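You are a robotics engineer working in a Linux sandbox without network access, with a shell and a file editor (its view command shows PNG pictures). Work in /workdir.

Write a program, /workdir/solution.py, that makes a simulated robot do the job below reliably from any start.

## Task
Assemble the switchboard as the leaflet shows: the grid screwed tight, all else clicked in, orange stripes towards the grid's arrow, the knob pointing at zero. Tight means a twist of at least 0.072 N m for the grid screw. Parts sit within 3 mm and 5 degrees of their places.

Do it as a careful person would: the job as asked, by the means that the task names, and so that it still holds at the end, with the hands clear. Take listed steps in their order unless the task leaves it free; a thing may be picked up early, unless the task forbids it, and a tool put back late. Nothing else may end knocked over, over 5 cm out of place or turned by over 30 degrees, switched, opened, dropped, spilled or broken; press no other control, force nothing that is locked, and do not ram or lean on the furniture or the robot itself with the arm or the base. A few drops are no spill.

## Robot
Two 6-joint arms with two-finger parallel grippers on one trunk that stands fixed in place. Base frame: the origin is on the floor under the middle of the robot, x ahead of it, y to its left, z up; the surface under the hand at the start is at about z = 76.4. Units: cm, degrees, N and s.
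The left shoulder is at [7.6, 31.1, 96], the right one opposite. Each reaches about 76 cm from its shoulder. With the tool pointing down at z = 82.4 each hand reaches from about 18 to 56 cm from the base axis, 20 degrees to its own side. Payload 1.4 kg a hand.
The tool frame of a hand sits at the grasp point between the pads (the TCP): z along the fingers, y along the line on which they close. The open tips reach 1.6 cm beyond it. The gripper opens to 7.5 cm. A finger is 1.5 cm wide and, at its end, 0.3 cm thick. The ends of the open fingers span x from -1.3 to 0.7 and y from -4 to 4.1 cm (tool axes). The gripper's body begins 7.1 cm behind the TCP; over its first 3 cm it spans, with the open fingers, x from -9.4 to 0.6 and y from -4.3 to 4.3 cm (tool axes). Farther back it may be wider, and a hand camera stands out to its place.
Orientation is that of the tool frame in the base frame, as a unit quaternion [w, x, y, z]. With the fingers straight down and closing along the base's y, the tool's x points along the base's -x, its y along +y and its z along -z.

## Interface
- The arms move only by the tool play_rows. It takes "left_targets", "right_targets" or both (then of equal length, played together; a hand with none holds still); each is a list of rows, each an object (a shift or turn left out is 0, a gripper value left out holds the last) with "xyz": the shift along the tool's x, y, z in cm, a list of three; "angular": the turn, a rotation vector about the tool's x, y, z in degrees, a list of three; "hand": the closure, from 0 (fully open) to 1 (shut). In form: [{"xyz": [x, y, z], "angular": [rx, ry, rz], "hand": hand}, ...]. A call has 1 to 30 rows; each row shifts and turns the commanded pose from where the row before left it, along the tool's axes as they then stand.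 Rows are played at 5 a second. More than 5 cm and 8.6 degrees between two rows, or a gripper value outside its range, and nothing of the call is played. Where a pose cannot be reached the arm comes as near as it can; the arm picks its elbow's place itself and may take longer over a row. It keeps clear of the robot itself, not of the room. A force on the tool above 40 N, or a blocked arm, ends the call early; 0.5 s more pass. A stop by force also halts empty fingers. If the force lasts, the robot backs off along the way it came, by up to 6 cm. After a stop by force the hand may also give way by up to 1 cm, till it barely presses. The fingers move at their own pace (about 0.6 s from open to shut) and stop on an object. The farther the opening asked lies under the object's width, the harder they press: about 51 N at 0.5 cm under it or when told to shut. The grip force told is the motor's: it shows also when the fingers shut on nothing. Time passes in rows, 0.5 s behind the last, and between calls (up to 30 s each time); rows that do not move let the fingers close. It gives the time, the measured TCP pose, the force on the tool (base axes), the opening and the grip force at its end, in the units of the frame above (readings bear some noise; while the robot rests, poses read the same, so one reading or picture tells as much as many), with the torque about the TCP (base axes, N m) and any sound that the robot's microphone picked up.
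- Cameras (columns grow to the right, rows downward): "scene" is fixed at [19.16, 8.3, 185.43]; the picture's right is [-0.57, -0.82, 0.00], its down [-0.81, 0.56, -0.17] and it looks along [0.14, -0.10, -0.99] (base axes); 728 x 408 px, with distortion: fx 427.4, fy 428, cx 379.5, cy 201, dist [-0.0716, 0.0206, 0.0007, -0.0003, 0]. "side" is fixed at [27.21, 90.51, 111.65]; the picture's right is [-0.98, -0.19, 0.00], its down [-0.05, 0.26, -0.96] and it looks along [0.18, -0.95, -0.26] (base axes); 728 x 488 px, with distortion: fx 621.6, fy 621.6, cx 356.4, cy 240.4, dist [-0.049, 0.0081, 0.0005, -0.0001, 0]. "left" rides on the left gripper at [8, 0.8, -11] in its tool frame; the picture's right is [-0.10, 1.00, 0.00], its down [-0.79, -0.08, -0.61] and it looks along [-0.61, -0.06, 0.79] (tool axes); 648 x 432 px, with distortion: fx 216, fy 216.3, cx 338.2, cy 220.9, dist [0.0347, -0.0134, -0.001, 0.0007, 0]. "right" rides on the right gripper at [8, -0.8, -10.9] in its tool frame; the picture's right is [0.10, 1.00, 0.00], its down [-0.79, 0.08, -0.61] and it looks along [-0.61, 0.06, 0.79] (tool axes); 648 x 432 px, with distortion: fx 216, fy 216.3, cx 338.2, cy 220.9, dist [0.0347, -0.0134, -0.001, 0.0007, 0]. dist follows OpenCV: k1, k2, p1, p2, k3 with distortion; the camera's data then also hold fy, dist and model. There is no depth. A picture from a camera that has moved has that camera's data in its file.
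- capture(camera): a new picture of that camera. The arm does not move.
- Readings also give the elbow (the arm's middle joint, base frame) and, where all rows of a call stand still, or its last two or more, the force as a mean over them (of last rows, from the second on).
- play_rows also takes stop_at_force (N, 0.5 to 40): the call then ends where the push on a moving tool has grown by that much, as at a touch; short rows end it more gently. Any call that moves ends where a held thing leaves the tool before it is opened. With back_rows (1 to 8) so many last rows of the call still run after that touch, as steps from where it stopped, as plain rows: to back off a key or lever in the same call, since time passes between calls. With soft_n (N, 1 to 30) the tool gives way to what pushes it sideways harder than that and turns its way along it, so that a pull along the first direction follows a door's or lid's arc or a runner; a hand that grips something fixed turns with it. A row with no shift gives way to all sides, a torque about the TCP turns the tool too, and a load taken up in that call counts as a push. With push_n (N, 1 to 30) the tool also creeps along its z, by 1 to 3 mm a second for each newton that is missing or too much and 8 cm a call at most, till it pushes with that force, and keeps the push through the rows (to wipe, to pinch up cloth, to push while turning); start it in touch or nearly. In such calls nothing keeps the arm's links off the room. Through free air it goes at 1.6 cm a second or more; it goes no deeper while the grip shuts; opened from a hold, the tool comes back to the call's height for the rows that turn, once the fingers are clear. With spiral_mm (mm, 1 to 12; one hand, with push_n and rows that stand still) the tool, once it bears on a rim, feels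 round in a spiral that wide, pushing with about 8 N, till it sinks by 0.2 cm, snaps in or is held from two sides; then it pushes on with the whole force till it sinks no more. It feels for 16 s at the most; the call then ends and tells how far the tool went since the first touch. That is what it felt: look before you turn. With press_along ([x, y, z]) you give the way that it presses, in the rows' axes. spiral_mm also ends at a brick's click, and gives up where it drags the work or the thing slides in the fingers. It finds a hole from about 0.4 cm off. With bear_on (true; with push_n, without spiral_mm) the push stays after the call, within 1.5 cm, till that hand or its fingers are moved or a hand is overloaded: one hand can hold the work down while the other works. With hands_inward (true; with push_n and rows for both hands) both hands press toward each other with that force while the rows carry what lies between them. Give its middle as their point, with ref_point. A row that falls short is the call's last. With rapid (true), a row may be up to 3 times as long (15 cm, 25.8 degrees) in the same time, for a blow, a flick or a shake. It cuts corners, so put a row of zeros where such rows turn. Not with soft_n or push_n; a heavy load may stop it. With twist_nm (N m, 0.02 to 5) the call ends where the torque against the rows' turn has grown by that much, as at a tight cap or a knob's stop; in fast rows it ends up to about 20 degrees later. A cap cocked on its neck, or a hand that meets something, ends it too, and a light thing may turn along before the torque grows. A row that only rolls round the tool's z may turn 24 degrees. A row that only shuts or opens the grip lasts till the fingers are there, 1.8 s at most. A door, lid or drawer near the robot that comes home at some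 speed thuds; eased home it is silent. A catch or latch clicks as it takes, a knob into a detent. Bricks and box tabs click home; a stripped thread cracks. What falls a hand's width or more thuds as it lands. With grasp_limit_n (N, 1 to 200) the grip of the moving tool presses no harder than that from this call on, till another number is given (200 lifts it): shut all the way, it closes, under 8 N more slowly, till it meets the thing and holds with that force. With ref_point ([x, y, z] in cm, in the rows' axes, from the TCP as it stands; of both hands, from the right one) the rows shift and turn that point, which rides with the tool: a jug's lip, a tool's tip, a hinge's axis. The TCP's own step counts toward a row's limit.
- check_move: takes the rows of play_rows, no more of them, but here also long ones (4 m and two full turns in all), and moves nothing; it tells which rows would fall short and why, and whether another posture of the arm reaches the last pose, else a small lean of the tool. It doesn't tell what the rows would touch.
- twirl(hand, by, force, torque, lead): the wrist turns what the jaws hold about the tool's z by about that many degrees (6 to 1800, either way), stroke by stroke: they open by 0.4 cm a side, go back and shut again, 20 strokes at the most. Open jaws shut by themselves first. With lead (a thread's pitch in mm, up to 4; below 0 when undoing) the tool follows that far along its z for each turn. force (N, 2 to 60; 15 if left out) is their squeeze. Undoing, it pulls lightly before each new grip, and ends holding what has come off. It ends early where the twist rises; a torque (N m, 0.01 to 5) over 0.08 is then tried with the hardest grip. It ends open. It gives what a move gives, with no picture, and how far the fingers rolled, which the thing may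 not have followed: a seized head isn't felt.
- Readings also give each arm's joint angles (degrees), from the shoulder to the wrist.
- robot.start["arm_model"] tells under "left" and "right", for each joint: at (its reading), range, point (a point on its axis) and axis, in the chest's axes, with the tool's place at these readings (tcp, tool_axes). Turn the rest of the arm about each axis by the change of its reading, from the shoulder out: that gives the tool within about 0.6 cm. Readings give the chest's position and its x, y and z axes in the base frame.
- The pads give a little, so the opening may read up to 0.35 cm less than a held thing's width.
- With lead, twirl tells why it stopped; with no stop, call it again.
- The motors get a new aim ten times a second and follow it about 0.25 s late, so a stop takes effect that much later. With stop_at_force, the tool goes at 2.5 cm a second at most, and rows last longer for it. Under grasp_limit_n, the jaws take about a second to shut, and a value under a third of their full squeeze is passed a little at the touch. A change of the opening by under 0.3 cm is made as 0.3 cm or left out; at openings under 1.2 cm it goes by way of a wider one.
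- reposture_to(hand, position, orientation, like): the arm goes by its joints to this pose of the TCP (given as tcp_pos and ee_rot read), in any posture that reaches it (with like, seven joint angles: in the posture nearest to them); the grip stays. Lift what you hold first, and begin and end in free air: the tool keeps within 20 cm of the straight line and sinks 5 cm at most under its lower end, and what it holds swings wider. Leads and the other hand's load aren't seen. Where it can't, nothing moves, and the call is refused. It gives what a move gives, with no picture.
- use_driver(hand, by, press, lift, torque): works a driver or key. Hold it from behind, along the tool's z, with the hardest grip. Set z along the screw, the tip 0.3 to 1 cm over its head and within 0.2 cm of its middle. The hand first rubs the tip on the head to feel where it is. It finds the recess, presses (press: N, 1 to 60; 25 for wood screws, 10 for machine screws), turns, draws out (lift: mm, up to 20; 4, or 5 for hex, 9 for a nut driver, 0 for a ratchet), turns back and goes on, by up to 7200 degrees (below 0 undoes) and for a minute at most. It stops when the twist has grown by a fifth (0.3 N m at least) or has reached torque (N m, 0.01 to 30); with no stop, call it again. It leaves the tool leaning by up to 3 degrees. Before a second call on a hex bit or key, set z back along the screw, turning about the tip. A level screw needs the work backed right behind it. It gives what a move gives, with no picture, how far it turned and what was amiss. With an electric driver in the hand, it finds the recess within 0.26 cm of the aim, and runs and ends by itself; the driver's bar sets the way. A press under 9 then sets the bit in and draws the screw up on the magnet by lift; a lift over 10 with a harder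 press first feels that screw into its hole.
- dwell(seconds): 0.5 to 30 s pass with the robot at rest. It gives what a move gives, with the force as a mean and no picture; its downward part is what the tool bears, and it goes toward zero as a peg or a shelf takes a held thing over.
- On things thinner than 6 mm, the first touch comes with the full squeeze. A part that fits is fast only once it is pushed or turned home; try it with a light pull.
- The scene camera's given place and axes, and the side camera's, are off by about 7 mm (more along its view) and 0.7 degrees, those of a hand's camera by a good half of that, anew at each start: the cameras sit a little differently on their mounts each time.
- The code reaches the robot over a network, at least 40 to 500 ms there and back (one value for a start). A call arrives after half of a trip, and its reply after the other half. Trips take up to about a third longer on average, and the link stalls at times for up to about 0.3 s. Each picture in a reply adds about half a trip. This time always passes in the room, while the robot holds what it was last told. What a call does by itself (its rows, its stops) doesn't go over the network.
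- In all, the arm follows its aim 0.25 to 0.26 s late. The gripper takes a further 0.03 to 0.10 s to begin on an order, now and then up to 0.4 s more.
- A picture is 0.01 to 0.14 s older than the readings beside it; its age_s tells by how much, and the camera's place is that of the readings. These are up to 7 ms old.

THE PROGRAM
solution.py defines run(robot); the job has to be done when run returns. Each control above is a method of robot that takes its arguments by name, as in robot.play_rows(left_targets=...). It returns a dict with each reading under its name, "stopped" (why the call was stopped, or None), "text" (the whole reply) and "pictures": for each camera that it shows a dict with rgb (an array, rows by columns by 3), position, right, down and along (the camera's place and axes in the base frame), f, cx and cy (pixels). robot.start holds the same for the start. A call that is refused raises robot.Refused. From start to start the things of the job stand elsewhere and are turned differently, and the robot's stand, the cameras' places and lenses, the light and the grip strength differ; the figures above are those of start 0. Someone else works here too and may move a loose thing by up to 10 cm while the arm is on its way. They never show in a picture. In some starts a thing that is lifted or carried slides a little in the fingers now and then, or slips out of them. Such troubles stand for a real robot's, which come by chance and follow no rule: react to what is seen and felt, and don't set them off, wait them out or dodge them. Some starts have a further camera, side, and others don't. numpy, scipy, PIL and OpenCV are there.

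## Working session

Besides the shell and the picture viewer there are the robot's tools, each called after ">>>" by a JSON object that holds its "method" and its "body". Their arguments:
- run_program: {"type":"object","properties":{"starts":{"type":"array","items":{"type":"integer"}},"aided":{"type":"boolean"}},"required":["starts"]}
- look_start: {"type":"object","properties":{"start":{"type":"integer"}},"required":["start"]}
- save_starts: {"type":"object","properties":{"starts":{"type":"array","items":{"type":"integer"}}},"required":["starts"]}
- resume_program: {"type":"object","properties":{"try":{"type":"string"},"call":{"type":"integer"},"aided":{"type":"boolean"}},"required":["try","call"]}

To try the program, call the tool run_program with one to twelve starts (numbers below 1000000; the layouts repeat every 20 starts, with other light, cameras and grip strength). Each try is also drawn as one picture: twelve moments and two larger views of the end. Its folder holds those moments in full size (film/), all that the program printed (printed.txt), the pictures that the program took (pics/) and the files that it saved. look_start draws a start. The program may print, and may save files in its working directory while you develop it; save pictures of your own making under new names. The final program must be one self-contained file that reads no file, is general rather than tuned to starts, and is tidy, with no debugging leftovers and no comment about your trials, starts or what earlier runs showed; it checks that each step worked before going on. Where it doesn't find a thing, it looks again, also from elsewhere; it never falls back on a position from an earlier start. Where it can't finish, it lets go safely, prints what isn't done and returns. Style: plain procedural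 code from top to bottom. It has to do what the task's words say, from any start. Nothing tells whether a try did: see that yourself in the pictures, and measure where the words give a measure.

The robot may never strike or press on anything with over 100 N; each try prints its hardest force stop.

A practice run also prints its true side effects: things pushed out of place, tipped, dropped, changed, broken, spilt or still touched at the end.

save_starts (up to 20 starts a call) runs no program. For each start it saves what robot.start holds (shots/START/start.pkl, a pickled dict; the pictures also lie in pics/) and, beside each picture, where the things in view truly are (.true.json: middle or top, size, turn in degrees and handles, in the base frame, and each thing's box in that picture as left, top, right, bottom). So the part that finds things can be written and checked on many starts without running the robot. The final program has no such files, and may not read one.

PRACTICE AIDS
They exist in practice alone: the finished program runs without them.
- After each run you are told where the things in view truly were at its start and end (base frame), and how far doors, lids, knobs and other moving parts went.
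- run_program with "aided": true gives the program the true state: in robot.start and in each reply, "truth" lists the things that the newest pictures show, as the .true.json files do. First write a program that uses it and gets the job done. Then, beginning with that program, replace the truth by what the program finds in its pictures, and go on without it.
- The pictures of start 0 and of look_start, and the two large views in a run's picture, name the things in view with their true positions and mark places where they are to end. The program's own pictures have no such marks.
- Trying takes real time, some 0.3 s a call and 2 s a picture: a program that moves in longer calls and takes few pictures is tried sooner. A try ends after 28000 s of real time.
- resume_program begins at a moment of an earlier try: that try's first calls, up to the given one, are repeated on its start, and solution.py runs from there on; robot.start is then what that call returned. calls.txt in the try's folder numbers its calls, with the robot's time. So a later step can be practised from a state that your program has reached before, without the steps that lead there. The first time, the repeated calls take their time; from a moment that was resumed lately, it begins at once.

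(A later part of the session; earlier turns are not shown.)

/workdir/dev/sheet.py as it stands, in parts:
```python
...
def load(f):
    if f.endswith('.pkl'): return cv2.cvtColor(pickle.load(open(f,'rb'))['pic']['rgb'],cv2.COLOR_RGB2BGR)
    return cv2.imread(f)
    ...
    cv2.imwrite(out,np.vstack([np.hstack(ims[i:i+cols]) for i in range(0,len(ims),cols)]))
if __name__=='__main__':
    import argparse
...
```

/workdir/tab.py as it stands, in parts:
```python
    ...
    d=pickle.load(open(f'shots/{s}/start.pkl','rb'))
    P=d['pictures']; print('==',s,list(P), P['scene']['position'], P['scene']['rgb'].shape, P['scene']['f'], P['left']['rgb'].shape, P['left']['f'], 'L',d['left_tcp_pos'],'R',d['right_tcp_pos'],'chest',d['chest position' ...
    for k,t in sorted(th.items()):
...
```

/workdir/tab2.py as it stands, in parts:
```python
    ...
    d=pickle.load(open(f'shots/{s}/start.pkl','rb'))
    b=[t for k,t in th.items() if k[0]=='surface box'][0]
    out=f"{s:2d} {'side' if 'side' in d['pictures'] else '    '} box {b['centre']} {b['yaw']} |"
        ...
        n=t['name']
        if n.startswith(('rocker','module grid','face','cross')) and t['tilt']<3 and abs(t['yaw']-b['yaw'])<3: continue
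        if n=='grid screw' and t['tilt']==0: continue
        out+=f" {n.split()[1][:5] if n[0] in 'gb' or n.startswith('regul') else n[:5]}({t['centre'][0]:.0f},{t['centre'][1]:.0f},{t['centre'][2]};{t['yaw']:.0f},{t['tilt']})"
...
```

View /workdir/v/t.png

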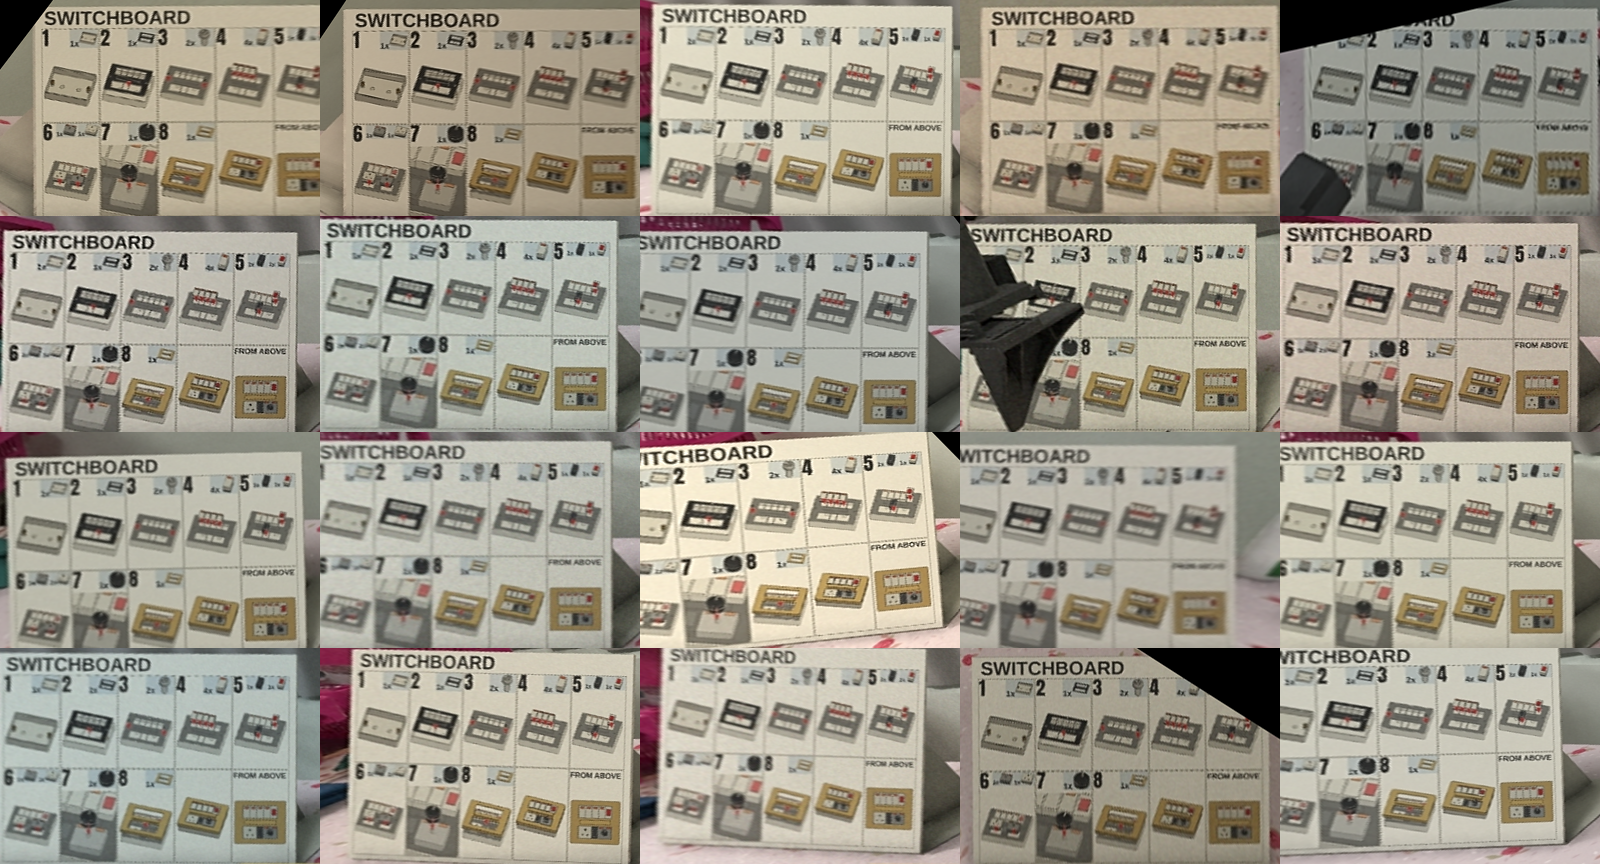

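View /workdir/v/t2.png

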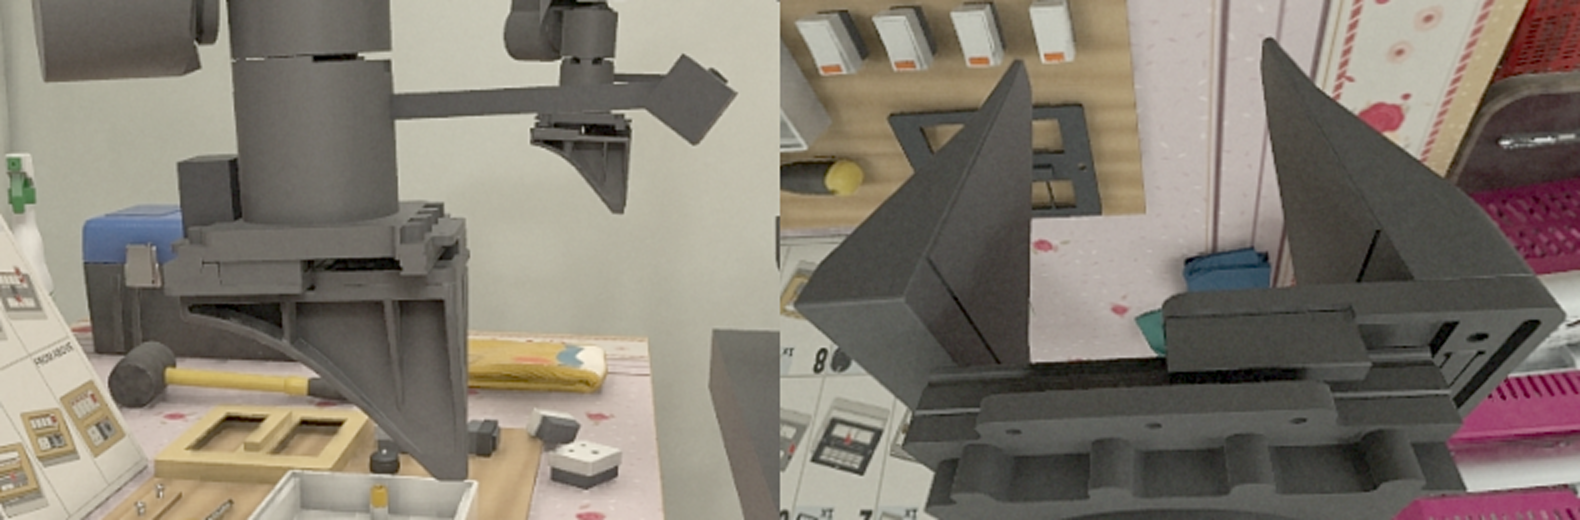

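```bash
mkdir -p /workdir/src; cd /workdir; cat > src/a_base.py <<'E'
import itertools
from types import SimpleNamespace as Record

import cv2
import numpy as np
from scipy.spatial import ConvexHull
from scipy.spatial.transform import Rotation

cv2.setNumThreads(1)
inv = np.linalg.inv
norm = np.linalg.norm
UP = np.array([0.0, 0.0, 1.0])


# ---------------------------------------------------------------- poses (cm and degrees)

def turn(vector):
    """Rotation matrix of a rotation vector."""
    return cv2.Rodrigues(np.radians(np.asarray(vector, float)))[0]


def turn_vector(matrix):
    return np.degrees(Rotation.from_matrix(matrix[:3, :3]).as_rotvec())


def pose(place=(0, 0, 0), axes=np.eye(3)):
    result = np.eye(4)
    result[:3, :3], result[:3, 3] = axes, place
    return result


def flat(x, y, z, yaw=0.0):
    return pose((x, y, z), turn((0, 0, yaw)))


def yaw_of(frame):
    return np.degrees(np.arctan2(frame[1, 0], frame[0, 0]))


def carry(frame, points):
    return np.asarray(points) @ frame[:3, :3].T + frame[:3, 3]


def shifted(frame, shift):
    return pose(frame[:3, 3] + shift, frame[:3, :3])


def nudged(frame, twist, pivot=None):
    """The frame shifted by twist[:3] and turned by twist[3:] about the pivot, both in outer axes."""
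    pivot = frame[:3, 3] if pivot is None else pivot
    spin = turn(twist[3:])
    return pose(pivot + twist[:3] + spin @ (frame[:3, 3] - pivot), spin @ frame[:3, :3])


def twist_between(a, b, point=(0, 0, 0)):
    """Shift of a point that rides on the frame, and the turn, that lead from a to b."""
    return np.r_[carry(b, point) - carry(a, point), turn_vector(b[:3, :3] @ a[:3, :3].T)]


def unit(vector):
    return vector / (norm(vector, axis=-1, keepdims=True) + 1e-12)


def angle_between(a, b):
    return np.degrees(np.arccos(np.clip(unit(np.asarray(a, float)) @ unit(np.asarray(b, float)), -1, 1)))


def wrap(angle, period=360.0):
    return (angle + period / 2) % period - period / 2


# ---------------------------------------------------------------- solids made of convex pieces

PAINTS = dict(cloth=(178, 155, 160), wood=(160, 122, 76), white=(200, 200, 196), grey=(135, 138, 140),
              slate=(66, 68, 70), black=(44, 45, 47), orange=(205, 90, 35), red=(170, 28, 32),
              gold=(176, 148, 84), brass=(150, 105, 25), steel=(115, 115, 115), yellow=(185, 150, 45),
              hole=(22, 22, 22), paper=(180, 178, 170), other=(100, 100, 100))
PAINT = {name: index for index, name in enumerate(PAINTS)}
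COLOURS = np.log(np.array(list(PAINTS.values()), float))


def piece(points, paint):
    """The convex hull of the points: its corners, face planes, edges and the faces beside each edge."""
    points = np.asarray(points, float)
    hull = ConvexHull(points)
    planes, face = np.unique(hull.equations.round(5) + 0.0, axis=0, return_inverse=True)
    edges, beside = [], []
    for a, neighbours in enumerate(hull.neighbors):
        for k, b in enumerate(neighbours):
            if a < b and face[a] != face[b]:
                start, end = points[np.delete(hull.simplices[a], k)]
                stops = np.linspace(start, end, 2 + int(norm(end - start) / 3))
                edges += list(zip(stops[:-1], stops[1:]))
                beside += [planes[[face[a], face[b]], :3]] * (len(stops) - 1)
    return Record(corners=points[hull.vertices], planes=planes, edges=np.array(edges), beside=np.array(beside),
                  paint=PAINT[paint])


def prism(outline, z0, z1, paint):
    return piece([(x, y, z) for x, y in outline for z in (z0, z1)], paint)


def block(x0, x1, y0, y1, z0, z1, paint):
    return prism(list(itertools.product((x0, x1), (y0, y1))), z0, z1, paint)


def slab(half_x, half_y, z0, z1, paint):
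    return block(-half_x, half_x, -half_y, half_y, z0, z1, paint)


def circle(x, y, radius, count=16):
    angles = np.arange(count) * 2 * np.pi / count
    radius = radius * (1 + (np.pi / count) ** 2 / 3)
    return np.c_[x + radius * np.cos(angles), y + radius * np.sin(angles)]


def disc(x, y, radius, z0, z1, paint, count=16):
    return prism(circle(x, y, radius, count), z0, z1, paint)


def rounded_bar(x0, x1, half_y, sign, inner_y, radius, z0, z1, paint):
    """The short side of a frame, with its two outer corners rounded."""
    arc = np.radians([0, 30, 60, 90])
    outline = [(x0, inner_y), (x1, inner_y)]
    for end, way in ((x0, -1), (x1, 1)):
        outline += [(end + way * radius * (np.cos(a) - 1), half_y + radius * (np.sin(a) - 1)) for a in arc]
    return prism([(x, sign * y) for x, y in outline], z0, z1, paint)


def solid(*pieces):
    corners = np.vstack([p.corners for p in pieces])
    low, high = corners.min(0), corners.max(0)
    counts = [len(p.planes) for p in pieces]
    return Record(pieces=pieces, corners=corners, low=low, high=high, middle=(low + high) / 2,
                  radius=norm(high - low) / 2, planes=np.vstack([p.planes for p in pieces]).astype(np.float32),
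                  first=np.cumsum([0] + counts[:-1]), owner=np.repeat(np.arange(len(pieces)), counts),
                  paints=np.array([p.paint for p in pieces]), edges=np.vstack([p.edges for p in pieces]),
                  beside=np.vstack([p.beside for p in pieces]))


def cast(bodies, eye, rays):
    """What each ray from the eye meets first: depth, index of the body, paint and surface normal."""
    depth, which = np.full(len(rays), np.inf), np.full(len(rays), -1)
    paint, normal = np.full(len(rays), PAINT["other"]), np.tile(UP, (len(rays), 1))
    for index, body in enumerate(bodies):
        shape, axes = body.shape, body.pose[:3, :3]
        origin, local = (eye - body.pose[:3, 3]) @ axes, rays @ axes + 1e-9
        a, b = (shape.low - origin) / local, (shape.high - origin) / local
        near, far = np.minimum(a, b).max(1), np.maximum(a, b).min(1)
        some = np.flatnonzero((near <= far) & (far > 0) & (near < depth))
        if not len(some):
            continue
        slope = shape.planes[:, :3] @ local[some].T.astype(np.float32) + np.float32(1e-12)
        reach = -(shape.planes[:, :3] @ origin + shape.planes[:, 3]).astype(np.float32)[:, None] / slope
        entries = np.where(slope < 0, reach, -np.inf)
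        enter = np.maximum.reduceat(entries, shape.first)
        leave = np.minimum.reduceat(np.where(slope < 0, np.inf, reach), shape.first)
        enter[(enter > leave) | (enter <= 0)] = np.inf
        met, nearest = enter.argmin(0), enter.min(0)
        hit = nearest < depth[some]
        plane = np.where(shape.owner[:, None] == met[hit], entries[:, hit], -np.inf).argmax(0)
        some = some[hit]
        depth[some], which[some], paint[some] = nearest[hit], index, shape.paints[met[hit]]
        normal[some] = shape.planes[plane, :3] @ axes.T
    return depth, which, paint, normal
E
cat > src/b_models.py <<'E'


# ---------------------------------------------------------------- the kit
# Each part's frame has its origin in the middle of its underside, x towards the arrow and z up.

TABLE_Z, BOARD_Z = 76.4, 77.3
D = dict(bw=0.35, bf=0.3, bl=0.5, blz=2.8, py=7.9, pr=0.6, pz=2.9, gt=0.5, hx=0.65, hy=5.0, hz=1.4, r0=1.65, r1=5.85, sy=6.4, dv=0.12,
         pitch=2.6, gh=0.33, mbx=2.05, mby=0.2, mbz=1.5, mz=2.8, pt=1.7, pr0=1.4, pr1=6.2, pwy=6.6, phx=0.7, phy=5.0, pth=0.3, pz2=2.8)


def box_shape():
    w = D['bw']
    pieces = [slab(7.5, 9.1, 0, D['bf'], "white")]
    for s in (-1, 1):
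        pieces += [rounded_bar(-7.75, 7.75, 9.35, s, 9.35 - w, w, 0, 3.6, "white"),
                   block(s * (7.75 - w), s * 7.75, w - 9.35, 9.35 - w, 0, 3.6, "white"),
                   block(s * (7.75 - w - D['bl']), s * (7.75 - w), w - 9.35, 9.35 - w, 0, D['blz'], "white"),
                   disc(0, s * D['py'], D['pr'], 1.5, D['pz'], "brass")]
    return solid(*pieces)


def grid_shape():
    t, r0, r1, sy, py, h = D['gt'], D['r0'], D['r1'], D['sy'], D['py'], D['gh']
    pieces = [slab(r0, sy, 0, t, "black"), slab(D['hx'], D['hy'], t, D['hz'], "black"),
              prism([(6.2, 0.6), (6.2, -0.6), (7.0, 0)], t, t + 0.02, "white")]
    for s in (-1, 1):
        pieces += [rounded_bar(-7.3, 7.3, 8.9, s, py + h, 0.5, 0, t, "black"),
                   block(s * r1, s * 7.3, -sy, sy, 0, t, "black"),
                   block(-7.3, 7.3, s * sy, s * (py - h), 0, t, "black"),
                   block(h, 7.3, s * (py - h), s * (py + h), 0, t, "black"),
                   block(-7.3, -h, s * (py - h), s * (py + h), 0, t, "black")]
    for row, y in ((1, -1.5), (1, -0.5), (1, 0.5), (1, 1.5), (-1, -0.5), (-1, 0.5)):
        pieces.append(block(row * r0, row * r1, y * D['pitch'] - D['dv'], y * D['pitch'] + D['dv'], 0, t, "black"))
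    return solid(*pieces)


def plate_shape():
    t, r0, r1, wy = D['pt'], D['pr0'], D['pr1'], D['pwy']
    u = t - D['pth']
    pieces = [slab(r0, wy, u, t, "gold"), slab(D['phx'], D['phy'], t, D['pz2'], "gold")]
    for s in (-1, 1):
        pieces += [rounded_bar(-8.15, 8.15, 9.75, s, 9.4, 0.35, 0, t, "gold"),
                   block(s * 7.8, s * 8.15, -9.4, 9.4, 0, t, "gold"),
                   block(s * r1, s * 7.8, -wy, wy, u, t, "gold"), block(-7.8, 7.8, s * wy, s * 9.4, u, t, "gold")]
    return solid(*pieces)


def module_shape(half_y, paint, *details):
    return solid(slab(D['mbx'], half_y - D['mby'], 0, D['mbz'], "slate"), slab(2.3, half_y, D['mbz'], D['mz'], paint), *details)


def make_shapes():
    z = D['mz']
    return dict(
        table=solid(block(-60, 150, -150, 150, -5, 0, "cloth")),
        board=solid(slab(17, 38, -0.9, 0, "wood"), block(12.3, 14.7, -11.2, -2.8, 0, 0.6, "wood")),
        box=box_shape(), grid=grid_shape(), plate=plate_shape(),
        rocker=module_shape(1.25, "white", piece([(x, y, h) for y in (-1.05, 1.05) for x, h in ((-2, z), (2, z), (2, 3.25), (-2, z + 0.05))], "white"),
                            piece([(x, y, h + d) for y in (-0.85, 0.85) for x, h in ((1.2, 3.16), (1.9, 3.24)) for d in (0, 0.05)], "orange")),
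        indicator=module_shape(1.25, "white", slab(1.2, 0.8, z, 3.1, "red")),
        fuse=module_shape(1.25, "black", slab(1.6, 0.7, z, 3.2, "black")),
        socket=module_shape(2.55, "white", disc(1.0, 0, 0.4, z, z + 0.01, "hole"), disc(-0.9, 0.95, 0.3, z, z + 0.01, "hole"), disc(-0.9, -0.95, 0.3, z, z + 0.01, "hole")),
        regulator=module_shape(2.55, "grey", disc(0, 0, 0.3, z, 3.7, "grey"), block(1.65, 2.15, 0.7, 2.3, z, z + 0.03, "orange"), block(1.65, 2.15, -2.3, -0.7, z, z + 0.03, "orange")),
        knob=solid(disc(0, 0, 1.35, 0, 1.58, "black", 24), block(0.2, 1.2, -0.12, 0.12, 1.58, 1.6, "white")),
        screw=solid(disc(0, 0, 0.45, 1.3, 1.6, "steel"), disc(0, 0, 0.25, 0, 1.3, "steel")),
    )


SHAPES = make_shapes()


# ---------------------------------------------------------------- the hand, in the tool's frame

def finger_shape(s):
    return solid(piece([(x, s * y, z) for x, y, z in ((0.7, 0, 1.6), (0.7, 0.3, 1.6), (-0.6, 0, 1.6), (-0.6, 0.3, 1.6), (0.9, 0, -5.2), (0.9, 2.8, -5.2),
                                                      (-7, 0, -5.2), (-7, 2.8, -5.2))], "black"))


FINGERS = [finger_shape(1), finger_shape(-1)]
PALM = solid(block(-9.6, 1.0, -4.8, 4.8, -9.0, -5.2, "black"), disc(-4.4, 0, 3.1, -20, -9, "black"))
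E
cat > src/c_edges.py <<'E'


# ---------------------------------------------------------------- fitting solids to the edges in a picture

def make_view(picture):
    axes = np.array([picture["right"], picture["down"], picture["along"]], float).T
    u, _, v = np.linalg.svd(axes)
    return Record(rgb=np.asarray(picture["rgb"], np.float32), pose=pose(picture["position"], u @ v),
                  focal=np.array([picture["f"], picture.get("fy", picture["f"])]),
                  centre=np.array([picture["cx"], picture["cy"]]),
                  dist=np.array(picture.get("dist", np.zeros(5)), float))


def pixels(view, local):
    """Where points, given in the camera's frame, show in the picture."""
    xy = np.clip(local[..., :2] / np.maximum(local[..., 2:], 0.5), -2, 2)
    x, y = xy[..., 0], xy[..., 1]
    k1, k2, p1, p2, k3 = view.dist
    r2 = x * x + y * y
    near = np.minimum(r2, 4.0)
    bend = 1 + near * (k1 + near * (k2 + near * k3))
    return view.centre + view.focal * np.stack([x * bend + 2 * p1 * x * y + p2 * (r2 + 2 * x * x),
                                                y * bend + 2 * p2 * x * y + p1 * (r2 + 2 * y * y)], -1)


def project(view, points):
    return pixels(view, carry(inv(view.pose), points))


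def sight_lines(view, spots):
    matrix = np.array([[view.focal[0], 0, view.centre[0]], [0, view.focal[1], view.centre[1]], [0, 0, 1]])
    xy = cv2.undistortPoints(np.asarray(spots, float).reshape(-1, 1, 2), matrix, view.dist)[:, 0]
    return np.c_[xy, np.ones(len(xy))] @ view.pose[:3, :3].T


def in_picture(view, local, margin=3):
    spots = pixels(view, local)
    size = np.array(view.rgb.shape[1::-1])
    return (local[..., 2] > 2) & ((spots > margin) & (spots < size - 1 - margin)).all(-1)


def sample(image, spots):
    spots = spots.astype(np.float32)
    return cv2.remap(image, spots[..., 0], spots[..., 1], cv2.INTER_LINEAR, borderMode=cv2.BORDER_REPLICATE)


def stress_hue(change):
    """Colour changes with their hue part enlarged, since shadows leave that part alone."""
    mean = change.mean(-1, keepdims=True)
    return (mean + 2.2 * (change - mean)) / np.sqrt(3)


def edge_points(view, bodies, others, spacing):
    """Points along those edges of the bodies that should show, with the colour step expected across each."""
    eye, found = view.pose[:3, 3], []
    for index, body in enumerate(bodies):
        shape, to_camera = body.shape, inv(view.pose) @ body.pose
        facing = np.einsum("eij,ej->ei", shape.beside, carry(inv(body.pose), eye) - shape.edges[:, 0]) > 0
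        crease = (shape.beside[:, 0] * shape.beside[:, 1]).sum(1) < 0.75
        edges = shape.edges[(facing[:, 0] != facing[:, 1]) | (facing.all(1) & crease)]
        ends = carry(to_camera, edges)
        shown = in_picture(view, ends).any(1) & (ends[..., 2] > 2).all(1)
        if not shown.any():
            continue
        edges, ends = edges[shown], ends[shown]
        length = norm(np.diff(pixels(view, ends), axis=1)[:, 0], axis=1) + 1e-6
        total = np.cumsum(length)
        step = min(spacing, max(1.5, total[-1] / 150))
        stops = np.arange(step / 2, total[-1], step)
        at = np.searchsorted(total, stops)
        way = edges[at, 1] - edges[at, 0]
        found.append(np.c_[np.full(len(at), index), edges[at, 1] - way * ((total[at] - stops) / length[at])[:, None],
                           unit(way)])
    found = np.vstack(found + [np.zeros((0, 7))])
    marks = Record(body=found[:, 0].astype(int), point=found[:, 1:4], way=found[:, 4:])
    local, _, across = place_marks(view, bodies, marks)
    offsets = np.array([-2.2, -0.5, 0.5, 2.2])[:, None, None] * np.c_[across / view.focal, np.zeros(len(local))]
    rays = (local / local[:, 2:] + offsets).reshape(-1, 3) @ view.pose[:3, :3].T
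    depth, which, paint, normal = cast(bodies + others, eye, rays)
    depth, which, paint = depth.reshape(4, -1), which.reshape(4, -1), paint.reshape(4, -1)
    colour = COLOURS[paint] + np.log(np.interp(normal[:, 2], (-1, 0, 1), (0.35, 0.62, 1))).reshape(4, -1, 1)
    steps = stress_hue(np.diff(colour, axis=0))
    size = norm(steps, axis=2)
    slack = 0.1 + local[:, 2] * 3 / view.focal[0]
    own = ((which[1:3] == marks.body) & (np.abs(depth[1:3] - local[:, 2]) < slack)).any(0)
    good = (own & (depth[1:3].min(0) > local[:, 2] - slack) & in_picture(view, local) & (size[1] > 0.22)
            & (np.maximum(size[0], size[2]) < 0.7 * size[1]) & (paint != PAINT["other"]).all(0))
    return Record(body=marks.body[good], point=marks.point[good], way=marks.way[good], step=steps[1][good])


def place_marks(view, bodies, marks):
    """Edge points in the camera's frame and in the picture, and the picture's direction across their edges."""
    frames = (inv(view.pose) @ np.array([body.pose for body in bodies]))[marks.body]
    local = np.einsum("nij,nj->ni", frames[:, :3, :3], marks.point) + frames[:, :3, 3]
    spots = pixels(view, local)
    along = unit(pixels(view, local + 0.02 * np.einsum("nij,nj->ni", frames[:, :3, :3], marks.way)) - spots)
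    return local, spots, np.c_[-along[:, 1], along[:, 0]]


def edge_responses(view, spots, across, step, reach):
    """How well each place within reach across each edge shows the expected step, and the peaks' exact places."""
    along = np.c_[across[:, 1], -across[:, 0]]
    line = spots[:, None] + np.arange(-reach - 2, reach + 3)[:, None] * across[:, None]
    profile = sum(sample(view.rgb, line + k * along[:, None]) for k in (-1.2, 0, 1.2)) / 3
    change = profile[:, 2:] - profile[:, :-2]
    weight = stress_hue(unit(step))[:, None] / ((profile[:, 3:-1] + profile[:, 1:-3]) / 2 + 10)
    before, here, after = ((change[:, k:k + 2 * reach + 1] * weight).sum(2) for k in range(3))
    peak = (here >= before) & (here > after)
    exact = np.arange(-reach, reach + 1) + np.where(peak, (after - before) / (2 * (2 * here - before - after) + 1e-9), 0)
    strength = np.clip(here / (0.3 * np.minimum(norm(step, axis=1), 1.0)[:, None] + 0.04), 0, 1.5)
    return strength, peak, exact


def mark_slopes(view, local, across, pivot):
    """Pixels that each edge point moves across its edge for each cm and degree that its body moves."""
    scaled = across * view.focal / local[:, 2:]
    shift = np.c_[scaled, -(scaled * local[:, :2]).sum(1) / local[:, 2]] @ view.pose[:3, :3].T
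    return np.c_[shift, np.radians(np.cross(carry(view.pose, local) - pivot, shift))]


def middle_of(body):
    return carry(body.pose, body.shape.middle)


def rough_twist(view, bodies, others, doubt, pivot, reach):
    """The common move of the bodies, drawn from its doubt, that brings most of their edges onto the picture's."""
    marks = edge_points(view, bodies, others, 9)
    if len(marks.body) < 8:
        return np.zeros(6)
    local, spots, across = place_marks(view, bodies, marks)
    strength, peak, _ = edge_responses(view, spots, across, marks.step, reach)
    strength = (np.minimum(strength, 1) * peak).astype(np.float32)
    slopes = mark_slopes(view, local, across, pivot)
    rows = np.arange(len(spots))[:, None] * (2 * reach + 1) + reach
    random, mean, spread = np.random.default_rng(0), np.zeros(6), np.diag(doubt)
    for blur in np.geomspace(max(reach / 7, 1.2), 1.0, 4):
        soft = np.max([np.roll(strength, k, 1) * np.exp(-0.5 * (k / blur) ** 2)
                       for k in range(-int(2.5 * blur), int(2.5 * blur) + 1)], axis=0)
        soft[:, [0, -1]] = 0
        twists = mean + np.vstack([np.zeros(6), random.normal(size=(1200, 6)) @ spread.T])
        score = soft.ravel()[rows + np.clip(np.rint(slopes @ twists.T), -reach, reach).astype(int)].mean(0)
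        best = twists[np.argsort(0.004 * ((twists / doubt) ** 2).sum(1) - score)[:25]]
        mean = best[0]
        spread = np.linalg.cholesky(0.6 * np.cov(best.T) + np.diag((0.02 * doubt) ** 2))
    return mean


def fit_edges(view, bodies, others, doubts, camera_doubt=None, pivot=None, reach=4, spacing=5):
    """Move the bodies, and the camera, within their doubts till their edges lie on the picture's.

    A doubt is six standard deviations of a twist, or a 6 x 6 square root of its covariance.
    Returns for each body how many edge points should show and which share of them was found."""
    roots = [np.diag(d) if np.ndim(d) == 1 else d for d in list(doubts) + [np.zeros(6) if camera_doubt is None else camera_doubt]]
    starts, pivots = [b.pose for b in bodies] + [view.pose], [middle_of(b) for b in bodies] + [pivot]
    state, count = np.zeros((len(roots), 6)), len(bodies)
    for reach_now, scale in ((reach, reach / 2.5), (max(2, reach // 2), max(0.7, reach / 5)), (2, 0.5)):
        if reach_now != 2 or scale != 0.5 or reach > 3:
            marks = edge_points(view, bodies, others, spacing)
        if len(marks.body) < 4:
            return np.zeros(count, int), np.zeros(count)
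        local, spots, across = place_marks(view, bodies, marks)
        strength, peak, exact = edge_responses(view, spots, across, marks.step, reach_now)
        rows = np.arange(len(spots))
        slopes = np.zeros((len(spots), len(roots), 6))
        for index in range(count):
            mine = marks.body == index
            slopes[mine, index] = mark_slopes(view, local[mine], across[mine], pivots[index] + (roots[index] @ state[index])[:3]) @ roots[index]
        if camera_doubt is not None:
            slopes[:, -1] = -mark_slopes(view, local, across, pivot + (roots[-1] @ state[-1])[:3]) @ roots[-1]
        slopes, change = slopes.reshape(len(spots), -1), np.zeros(state.size)
        for _ in range(6):
            miss = exact - (slopes @ change)[:, None]
            chosen = (peak * strength / (1 + (miss / (1.5 * scale)) ** 2)).argmax(1)
            miss, sure = miss[rows, chosen], np.minimum((peak * strength)[rows, chosen], 1)
            weight = sure ** 2 / (1 + (miss / scale) ** 2) ** 2 / 0.8 ** 2
            normal = slopes.T @ (slopes * weight[:, None]) + np.eye(state.size)
            change += np.linalg.solve(normal, slopes.T @ (weight * miss) - state.ravel() - change)
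        state += change.reshape(-1, 6)
        for index, frame in enumerate(bodies + [view]):
            frame.pose = nudged(starts[index], roots[index] @ state[index], pivots[index])
    found = (np.abs(miss) < 0.9) & (sure > 0.35)
    shown = np.bincount(marks.body, minlength=count)
    view.fit = Record(marks=marks, miss=miss, sure=sure, found=found, weight=weight, slopes=slopes, normal=normal, roots=roots)
    return shown, np.bincount(marks.body, found, count) / np.maximum(shown, 1)
E
cat > dev/env.py <<'E'
import os
os.environ.setdefault('OPENBLAS_NUM_THREADS','1')
import glob as _g
for _f in sorted(_g.glob('/workdir/src/*.py')): exec(compile(open(_f).read(),_f,'exec'))
import pickle, json, time, sys, glob
def quat(q): return Rotation.from_quat([q[1],q[2],q[3],q[0]]).as_matrix()
def draw(view,bodies,others=(),s=2,fit=True,gamma=0.75):
    im=(255*(np.clip(view.rgb[...,::-1],0,255)/255)**gamma).astype('u1'); im=cv2.resize(im,None,fx=s,fy=s,interpolation=cv2.INTER_CUBIC)
    m=edge_points(view,list(bodies),list(others),2.5)
    if len(m.body):
        l,sp,ac=place_marks(view,list(bodies),m)
        st,pk,ex=edge_responses(view,sp,ac,m.step,2)
        ok=((np.abs(ex)<0.9)&pk&(st>0.35)).any(1)
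        for p,o in zip(sp,ok):
            cv2.circle(im,tuple(int(v) for v in ((p+0.5)*s-0.5)*16),int(10 if s<4 else 16),(0,255,0) if o else (255,0,255),-1,cv2.LINE_AA,4)
    return im
def tile(ims,cols,out='/workdir/v/t.png'):
    H=max(i.shape[0] for i in ims);W=max(i.shape[1] for i in ims)
    ims=[np.pad(i,((0,H-i.shape[0]),(0,W-i.shape[1]),(0,0))) for i in ims]
    while len(ims)%cols: ims.append(np.zeros_like(ims[0]))
    cv2.imwrite(out,np.vstack([np.hstack(ims[i:i+cols]) for i in range(0,len(ims),cols)]))
def label(im,t):
    im=np.ascontiguousarray(im); cv2.putText(im,t,(4,16),0,0.5,(0,0,0),3,cv2.LINE_AA); cv2.putText(im,t,(4,16),0,0.5,(0,255,255),1,cv2.LINE_AA); return im
NAMES={'surface box':'box','module grid':'grid','grid screw':'screw','rocker switch module':'rocker','red indicator module':'indicator','black fuse module':'fuse','three-pin module':'socket','fan regulator module':'regulator','regulator knob':'knob','face plate':'plate','switchboard kit board':'board'}
def truth_bodies(truth):
    out=[]
    for t in truth:
        k=NAMES.get(t['name'])
        if not k: continue
        sh=SHAPES[k]; c=np.array(t['centre'],float)
        if k=='board': out.append(Record(kind=k,shape=sh,pose=flat(c[0],c[1],BOARD_Z,t['yaw']+90),tilt=0)); continue
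        R=turn((0,0,t['yaw']+90))
        if t['tilt']>5: R=R@turn((t['tilt'],0,0))
        out.append(Record(kind=k,shape=sh,pose=pose(c-R@sh.middle,R),tilt=t['tilt']))
    return out
def start_truth(s):
    th={}
    for f in glob.glob(f'/workdir/shots/{s}/pics/*.true.json'):
        for t in json.load(open(f))['things']: th[(t['name'],tuple(t.get('centre',[0])))]=t
    return list(th.values())
E
cat > dev/t1.py <<'E'
from env import *
ims=[];res=[]
for run,s in (('004_start4',4),('004_start18',18)):
  for f in sorted(glob.glob(f'/workdir/runs/{run}/*.pkl')):
    d=pickle.load(open(f,'rb')); h=d['cam']; v=make_view(d['pic'])
    th={(t['name'],tuple(t['centre'])) if t['name'].startswith(('rocker','grid s')) else t['name']:t for t in start_truth(s)+d['truth']}
    B=[b for b in truth_bodies(th.values()) if b.tilt<5 and b.kind!='screw']
    tool=pose(d['read'][h+'_tcp_pos'],quat(d['read'][h+'_ee_rot'])); mount=inv(tool)@v.pose
    def oth():
        t=v.pose@inv(mount)
        return [Record(shape=PALM,pose=t),Record(shape=FINGERS[0],pose=t@flat(0,3.75,0)),Record(shape=FINGERS[1],pose=t@flat(0,-3.75,0)),Record(shape=SHAPES['table'],pose=flat(0,0,TABLE_Z))]
    t0=time.time()
    for reach,k in ((35,1),(12,0.4)):
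        tw=rough_twist(v,B,oth(),k*np.array([.6,.6,.6,3,3,3]),tool[:3,3],reach)
        v.pose=inv(nudged(np.eye(4),tw,tool[:3,3]))@v.pose
    t1=time.time()
    n,sh=fit_edges(v,B,oth(),[np.array([.05,.05,.02,.05,.05,.4])]*len(B),np.array([.6,.6,.6,3,3,3]),tool[:3,3],5)
    e=twist_between(tool,v.pose@inv(mount))
    print(f[-22:],[t['centre'][:2] for t in d['truth'] if t['name']=='surface box'],e.round(2),n.sum(),round((n*sh).sum()/n.sum(),2),round(t1-t0,2),round(time.time()-t1,2))
    res.append(dict(f=f,pose=v.pose,bodies=[(b.kind,b.pose) for b in B],mount=mount))
    ims.append(label(draw(v,B,oth(),1)[::-1,::-1],f[-22:]))
pickle.dump(res,open('/workdir/v/res.pkl','wb'))
tile([ims[i] for i in (0,2,4,6,9,13,14,16,19)],3)
E
cd dev; python3 t1.py
```

```text
/004_start4/left00.pkl [[34.8, 7.4]] [ 0.19 -0.02  0.45 -2.35 -4.21 -0.86] 856 0.83 0.1 0.11
/004_start4/left01.pkl [[34.8, 7.4]] [ 0.18 -0.08  0.44 -2.6  -3.89 -0.88] 1063 0.75 0.09 0.11
/004_start4/left02.pkl [[34.8, 7.4]] [ 0.15  0.14  0.37 -2.77 -3.82 -0.81] 847 0.75 0.06 0.1
/004_start4/left03.pkl [[34.8, 7.4]] [ 0.06 -0.31  0.34 -3.39 -3.21 -0.99] 1048 0.69 0.08 0.13
/004_start4/left04.pkl [[34.8, 7.4]] [-0.06 -0.28  0.43 -3.18 -2.48 -0.99] 934 0.68 0.09 0.14
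/004_start4/left05.pkl [[34.8, 7.4]] [-0.02 -0.04  0.88 -2.16 -3.66 -1.69] 1398 0.71 0.12 0.13
/004_start4/left06.pkl [[34.8, 7.4]] [ 0.19 -0.21  0.45 -2.95 -3.76 -0.84] 972 0.77 0.08 0.12
/004_start4/left07.pkl [[34.8, 7.4]] [-0.24 -0.58  0.44 -3.81 -2.05 -0.81] 835 0.71 0.08 0.11
/004_start4/left08.pkl [[34.8, 7.4]] [-0.39 -0.77  0.38 -4.31 -1.73 -0.97] 685 0.74 0.07 0.1
/004_start4/left09.pkl [[34.8, 7.4]] [-0.27 -0.75  0.38 -4.27 -1.45 -0.87] 962 0.78 0.08 0.11
/004_start4/left10.pkl [[34.8, 7.4]] [-0.25 -0.37  0.8  -3.23 -2.62 -1.79] 877 0.78 0.06 0.09
/004_start4/left11.pkl [[34.8, 7.4]] [-0.04  0.08  0.91 -2.5  -2.26 -2.28] 185 0.85 0.02 0.03
004_start4/right12.pkl [[34.8, 7.4]] [-0.17  0.86 -0.17  0.63 -0.1  -0.52] 708 0.89 0.07 0.09
004_start4/right13.pkl [[34.8, 7.4]] [-0.14  0.81 -0.19  0.64 -0.18 -0.58] 525 0.81 0.06 0.08
004_start4/right14.pkl [[34.8, 7.4]] [-0.    0.66 -0.26  0.82  0.34 -0.59] 441 0.64 0.05 0.08
004_start4/right15.pkl [[34.8, 7.4]] [-0.4   0.05 -0.26  0.36  0.54 -0.4 ] 737 0.65 0.07 0.12
004_start4/right16.pkl [[33.2, 7.5]] [-0.36  0.48 -0.54  0.08  0.34 -0.49] 1106 0.77 0.11 0.15
004_start4/right17.pkl [[33.2, 7.5]] [-0.56 -0.31 -0.49 -0.47  0.02 -1.03] 346 0.85 0.06 0.1
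004_start4/right18.pkl [[33.2, 7.5]] [-0.75  0.08 -0.24  0.2   0.41 -0.75] 782 0.74 0.08 0.12
004_start4/right19.pkl [[33.2, 7.5]] [-0.68  0.07 -0.29  0.31  0.41 -0.47] 625 0.75 0.09 0.11
004_start18/left00.pkl [[34.5, -8.0]] [ 0.26  0.73 -0.67  2.12  0.83 -1.78] 848 0.84 0.07 0.1
004_start18/left01.pkl [[34.5, -8.0]] [ 0.32  0.64 -0.78  2.03  0.93 -1.86] 1052 0.76 0.08 0.11
004_start18/left02.pkl [[34.5, -8.0]] [ 0.29  0.59 -0.81  1.98  1.05 -1.96] 720 0.76 0.06 0.08
004_start18/left03.pkl [[34.5, -8.0]] [ 0.44  0.51 -0.85  2.22  0.74 -1.9 ] 1079 0.73 0.08 0.13
004_start18/left04.pkl [[34.5, -8.0]] [ 0.49 -0.02 -0.78  2.36  1.34 -1.97] 917 0.68 0.08 0.13
004_start18/left05.pkl [[34.5, -8.0]] [ 0.56  0.2  -0.86  2.68  1.03 -1.57] 1236 0.68 0.09 0.14
004_start18/left06.pkl [[34.5, -8.0]] [ 0.43  0.92 -0.8   2.3   0.42 -1.71] 877 0.81 0.07 0.11
004_start18/left07.pkl [[34.5, -8.0]] [ 0.83  0.49 -0.69  2.83  0.4  -1.65] 916 0.68 0.07 0.12
004_start18/left08.pkl [[34.5, -8.0]] [ 0.88  0.64 -0.87  2.58 -0.15 -1.8 ] 705 0.68 0.06 0.1
004_start18/left09.pkl [[34.5, -8.0]] [ 0.62  0.66 -1.13  3.12  0.14 -1.55] 844 0.79 0.06 0.08
04_start18/right10.pkl [[34.5, -8.0]] [-0.21  0.51  0.62  0.62  0.31  0.49] 725 0.82 0.06 0.09
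04_start18/right11.pkl [[34.5, -8.0]] [-0.15  0.31  0.64  0.79  0.66  0.36] 707 0.75 0.06 0.08
04_start18/right12.pkl [[34.5, -8.0]] [-0.29  0.15  0.48  0.69  0.86  0.36] 430 0.73 0.04 0.06
04_start18/right13.pkl [[34.5, -8.0]] [-0.43 -0.1   0.06 -0.27  0.26  0.75] 675 0.72 0.05 0.09
04_start18/right14.pkl [[34.5, -8.0]] [-0.23 -0.13  0.38 -0.5   0.9   0.68] 856 0.74 0.07 0.11
04_start18/right15.pkl [[34.5, -8.0]] [-0.08 -0.2   0.5  -0.26  0.86  0.34] 1099 0.76 0.1 0.13
04_start18/right16.pkl [[34.5, -8.0]] [-0.1  -0.56  0.49 -0.48  1.01  0.14] 606 0.88 0.07 0.1
04_start18/right17.pkl [[34.5, -8.0]] [-0.31 -0.09  0.45  0.6   0.91  0.29] 542 0.67 0.07 0.1
04_start18/right18.pkl [[34.5, -8.0]] [-0.2  -0.21  0.33  0.33  0.59  0.53] 454 0.76 0.06 0.1
```

View /workdir/v/t.png

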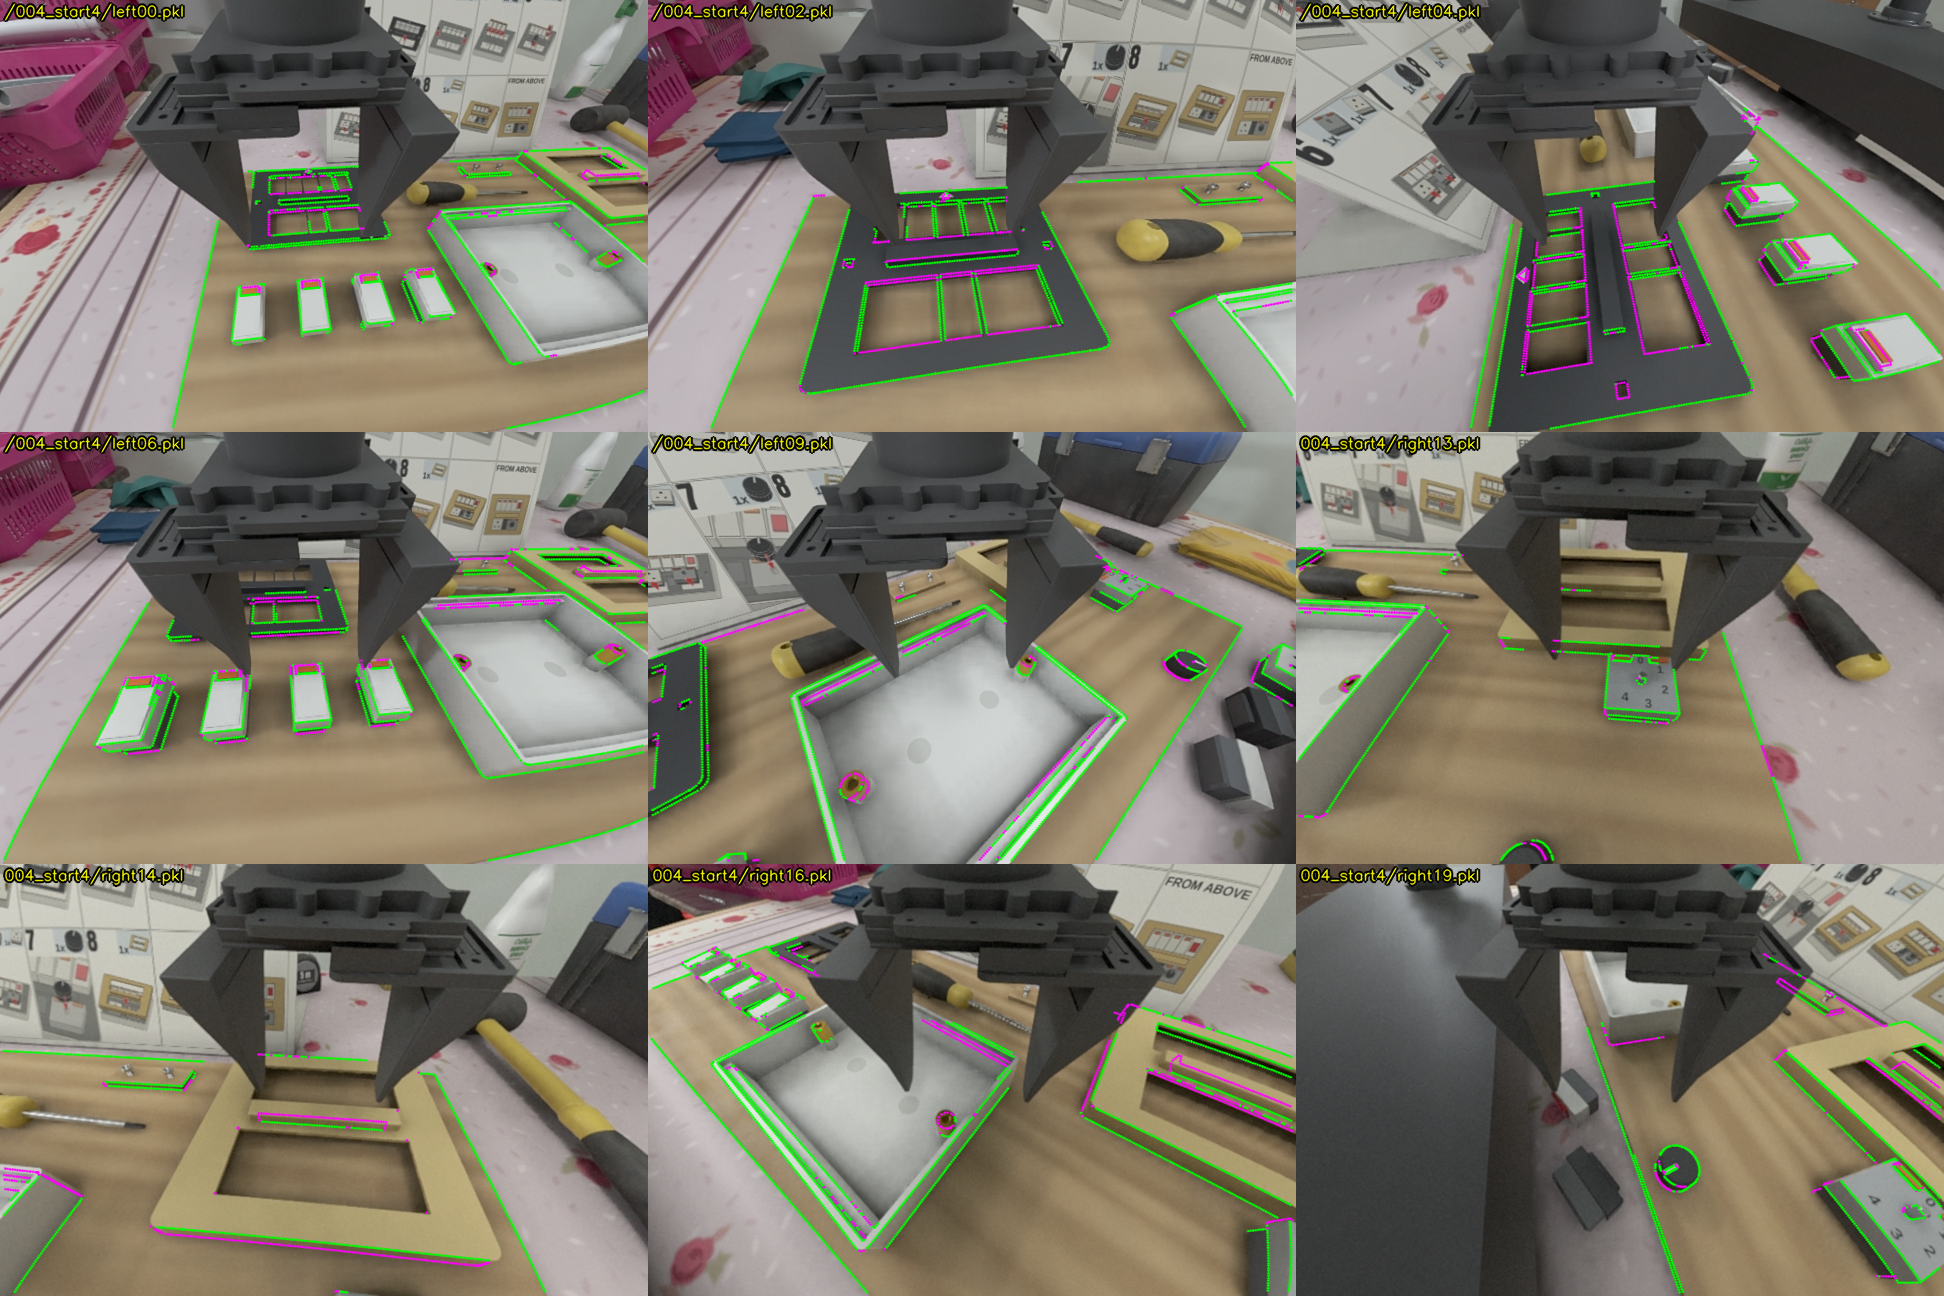

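```bash
cd /workdir/dev; cat > rect.py <<'E'
from env import *
def getview(r):
    v=make_view(pickle.load(open(r['f'],'rb'))['pic']); v.pose=r['pose']; return v
def rect(v,frame,ur,vr,s,step=1.0,gamma=0.6,lines=True):
    # frame: plane pose; picture shows frame x up, y left
    X,Y=np.meshgrid(np.arange(ur[1],ur[0],-1/s),np.arange(vr[1],vr[0],-1/s),indexing='ij')
    P=carry(frame,np.stack([X,Y,0*X],-1)); sp=project(v,P).astype('f4')
    im=cv2.remap(v.rgb[...,::-1].copy(),sp[...,0],sp[...,1],cv2.INTER_CUBIC); im=(255*(np.clip(im,0,255)/255)**gamma).astype('u1')
    o=im.copy()
    for x in np.arange(np.ceil(ur[0]/step)*step,ur[1],step):
        r=int(round((ur[1]-x)*s)); cv2.line(o,(0,r),(o.shape[1],r),(255,255,0),1); cv2.putText(im,f'{x:g}',(0,r-2),0,0.4,(0,255,255),1)
    for y in np.arange(np.ceil(vr[0]/step)*step,vr[1],step):
        c=int(round((vr[1]-y)*s)); cv2.line(o,(c,0),(c,o.shape[0]),(255,255,0),1); cv2.putText(im,f'{y:g}',(c+2,im.shape[0]-4),0,0.4,(0,255,255),1)
    return cv2.addWeighted(im,0.75,o,0.25,0) if lines else im
if __name__=='__main__':
    res=pickle.load(open('/workdir/v/res.pkl','rb'))
    def R(i,kind,z,ur,vr,s,n=0,**k):
        r=res[i]; P=[p for kk,p in r['bodies'] if kk==kind][n]
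        return label(rect(getview(r),P@flat(0,0,z),ur,vr,s,**k),f'{i} {kind} z={z}')
    tile([R(24,'grid',0.5,(-8,8),(-10,10),42),R(23,'grid',0.5,(-8,8),(-10,10),42),R(14,'plate',1.7,(-9,9),(-10.5,10.5),38),R(9,'box',3.6,(-8.5,8.5),(-10,10),42)],2)
E
python3 rect.py
```

```text
(no output)
```

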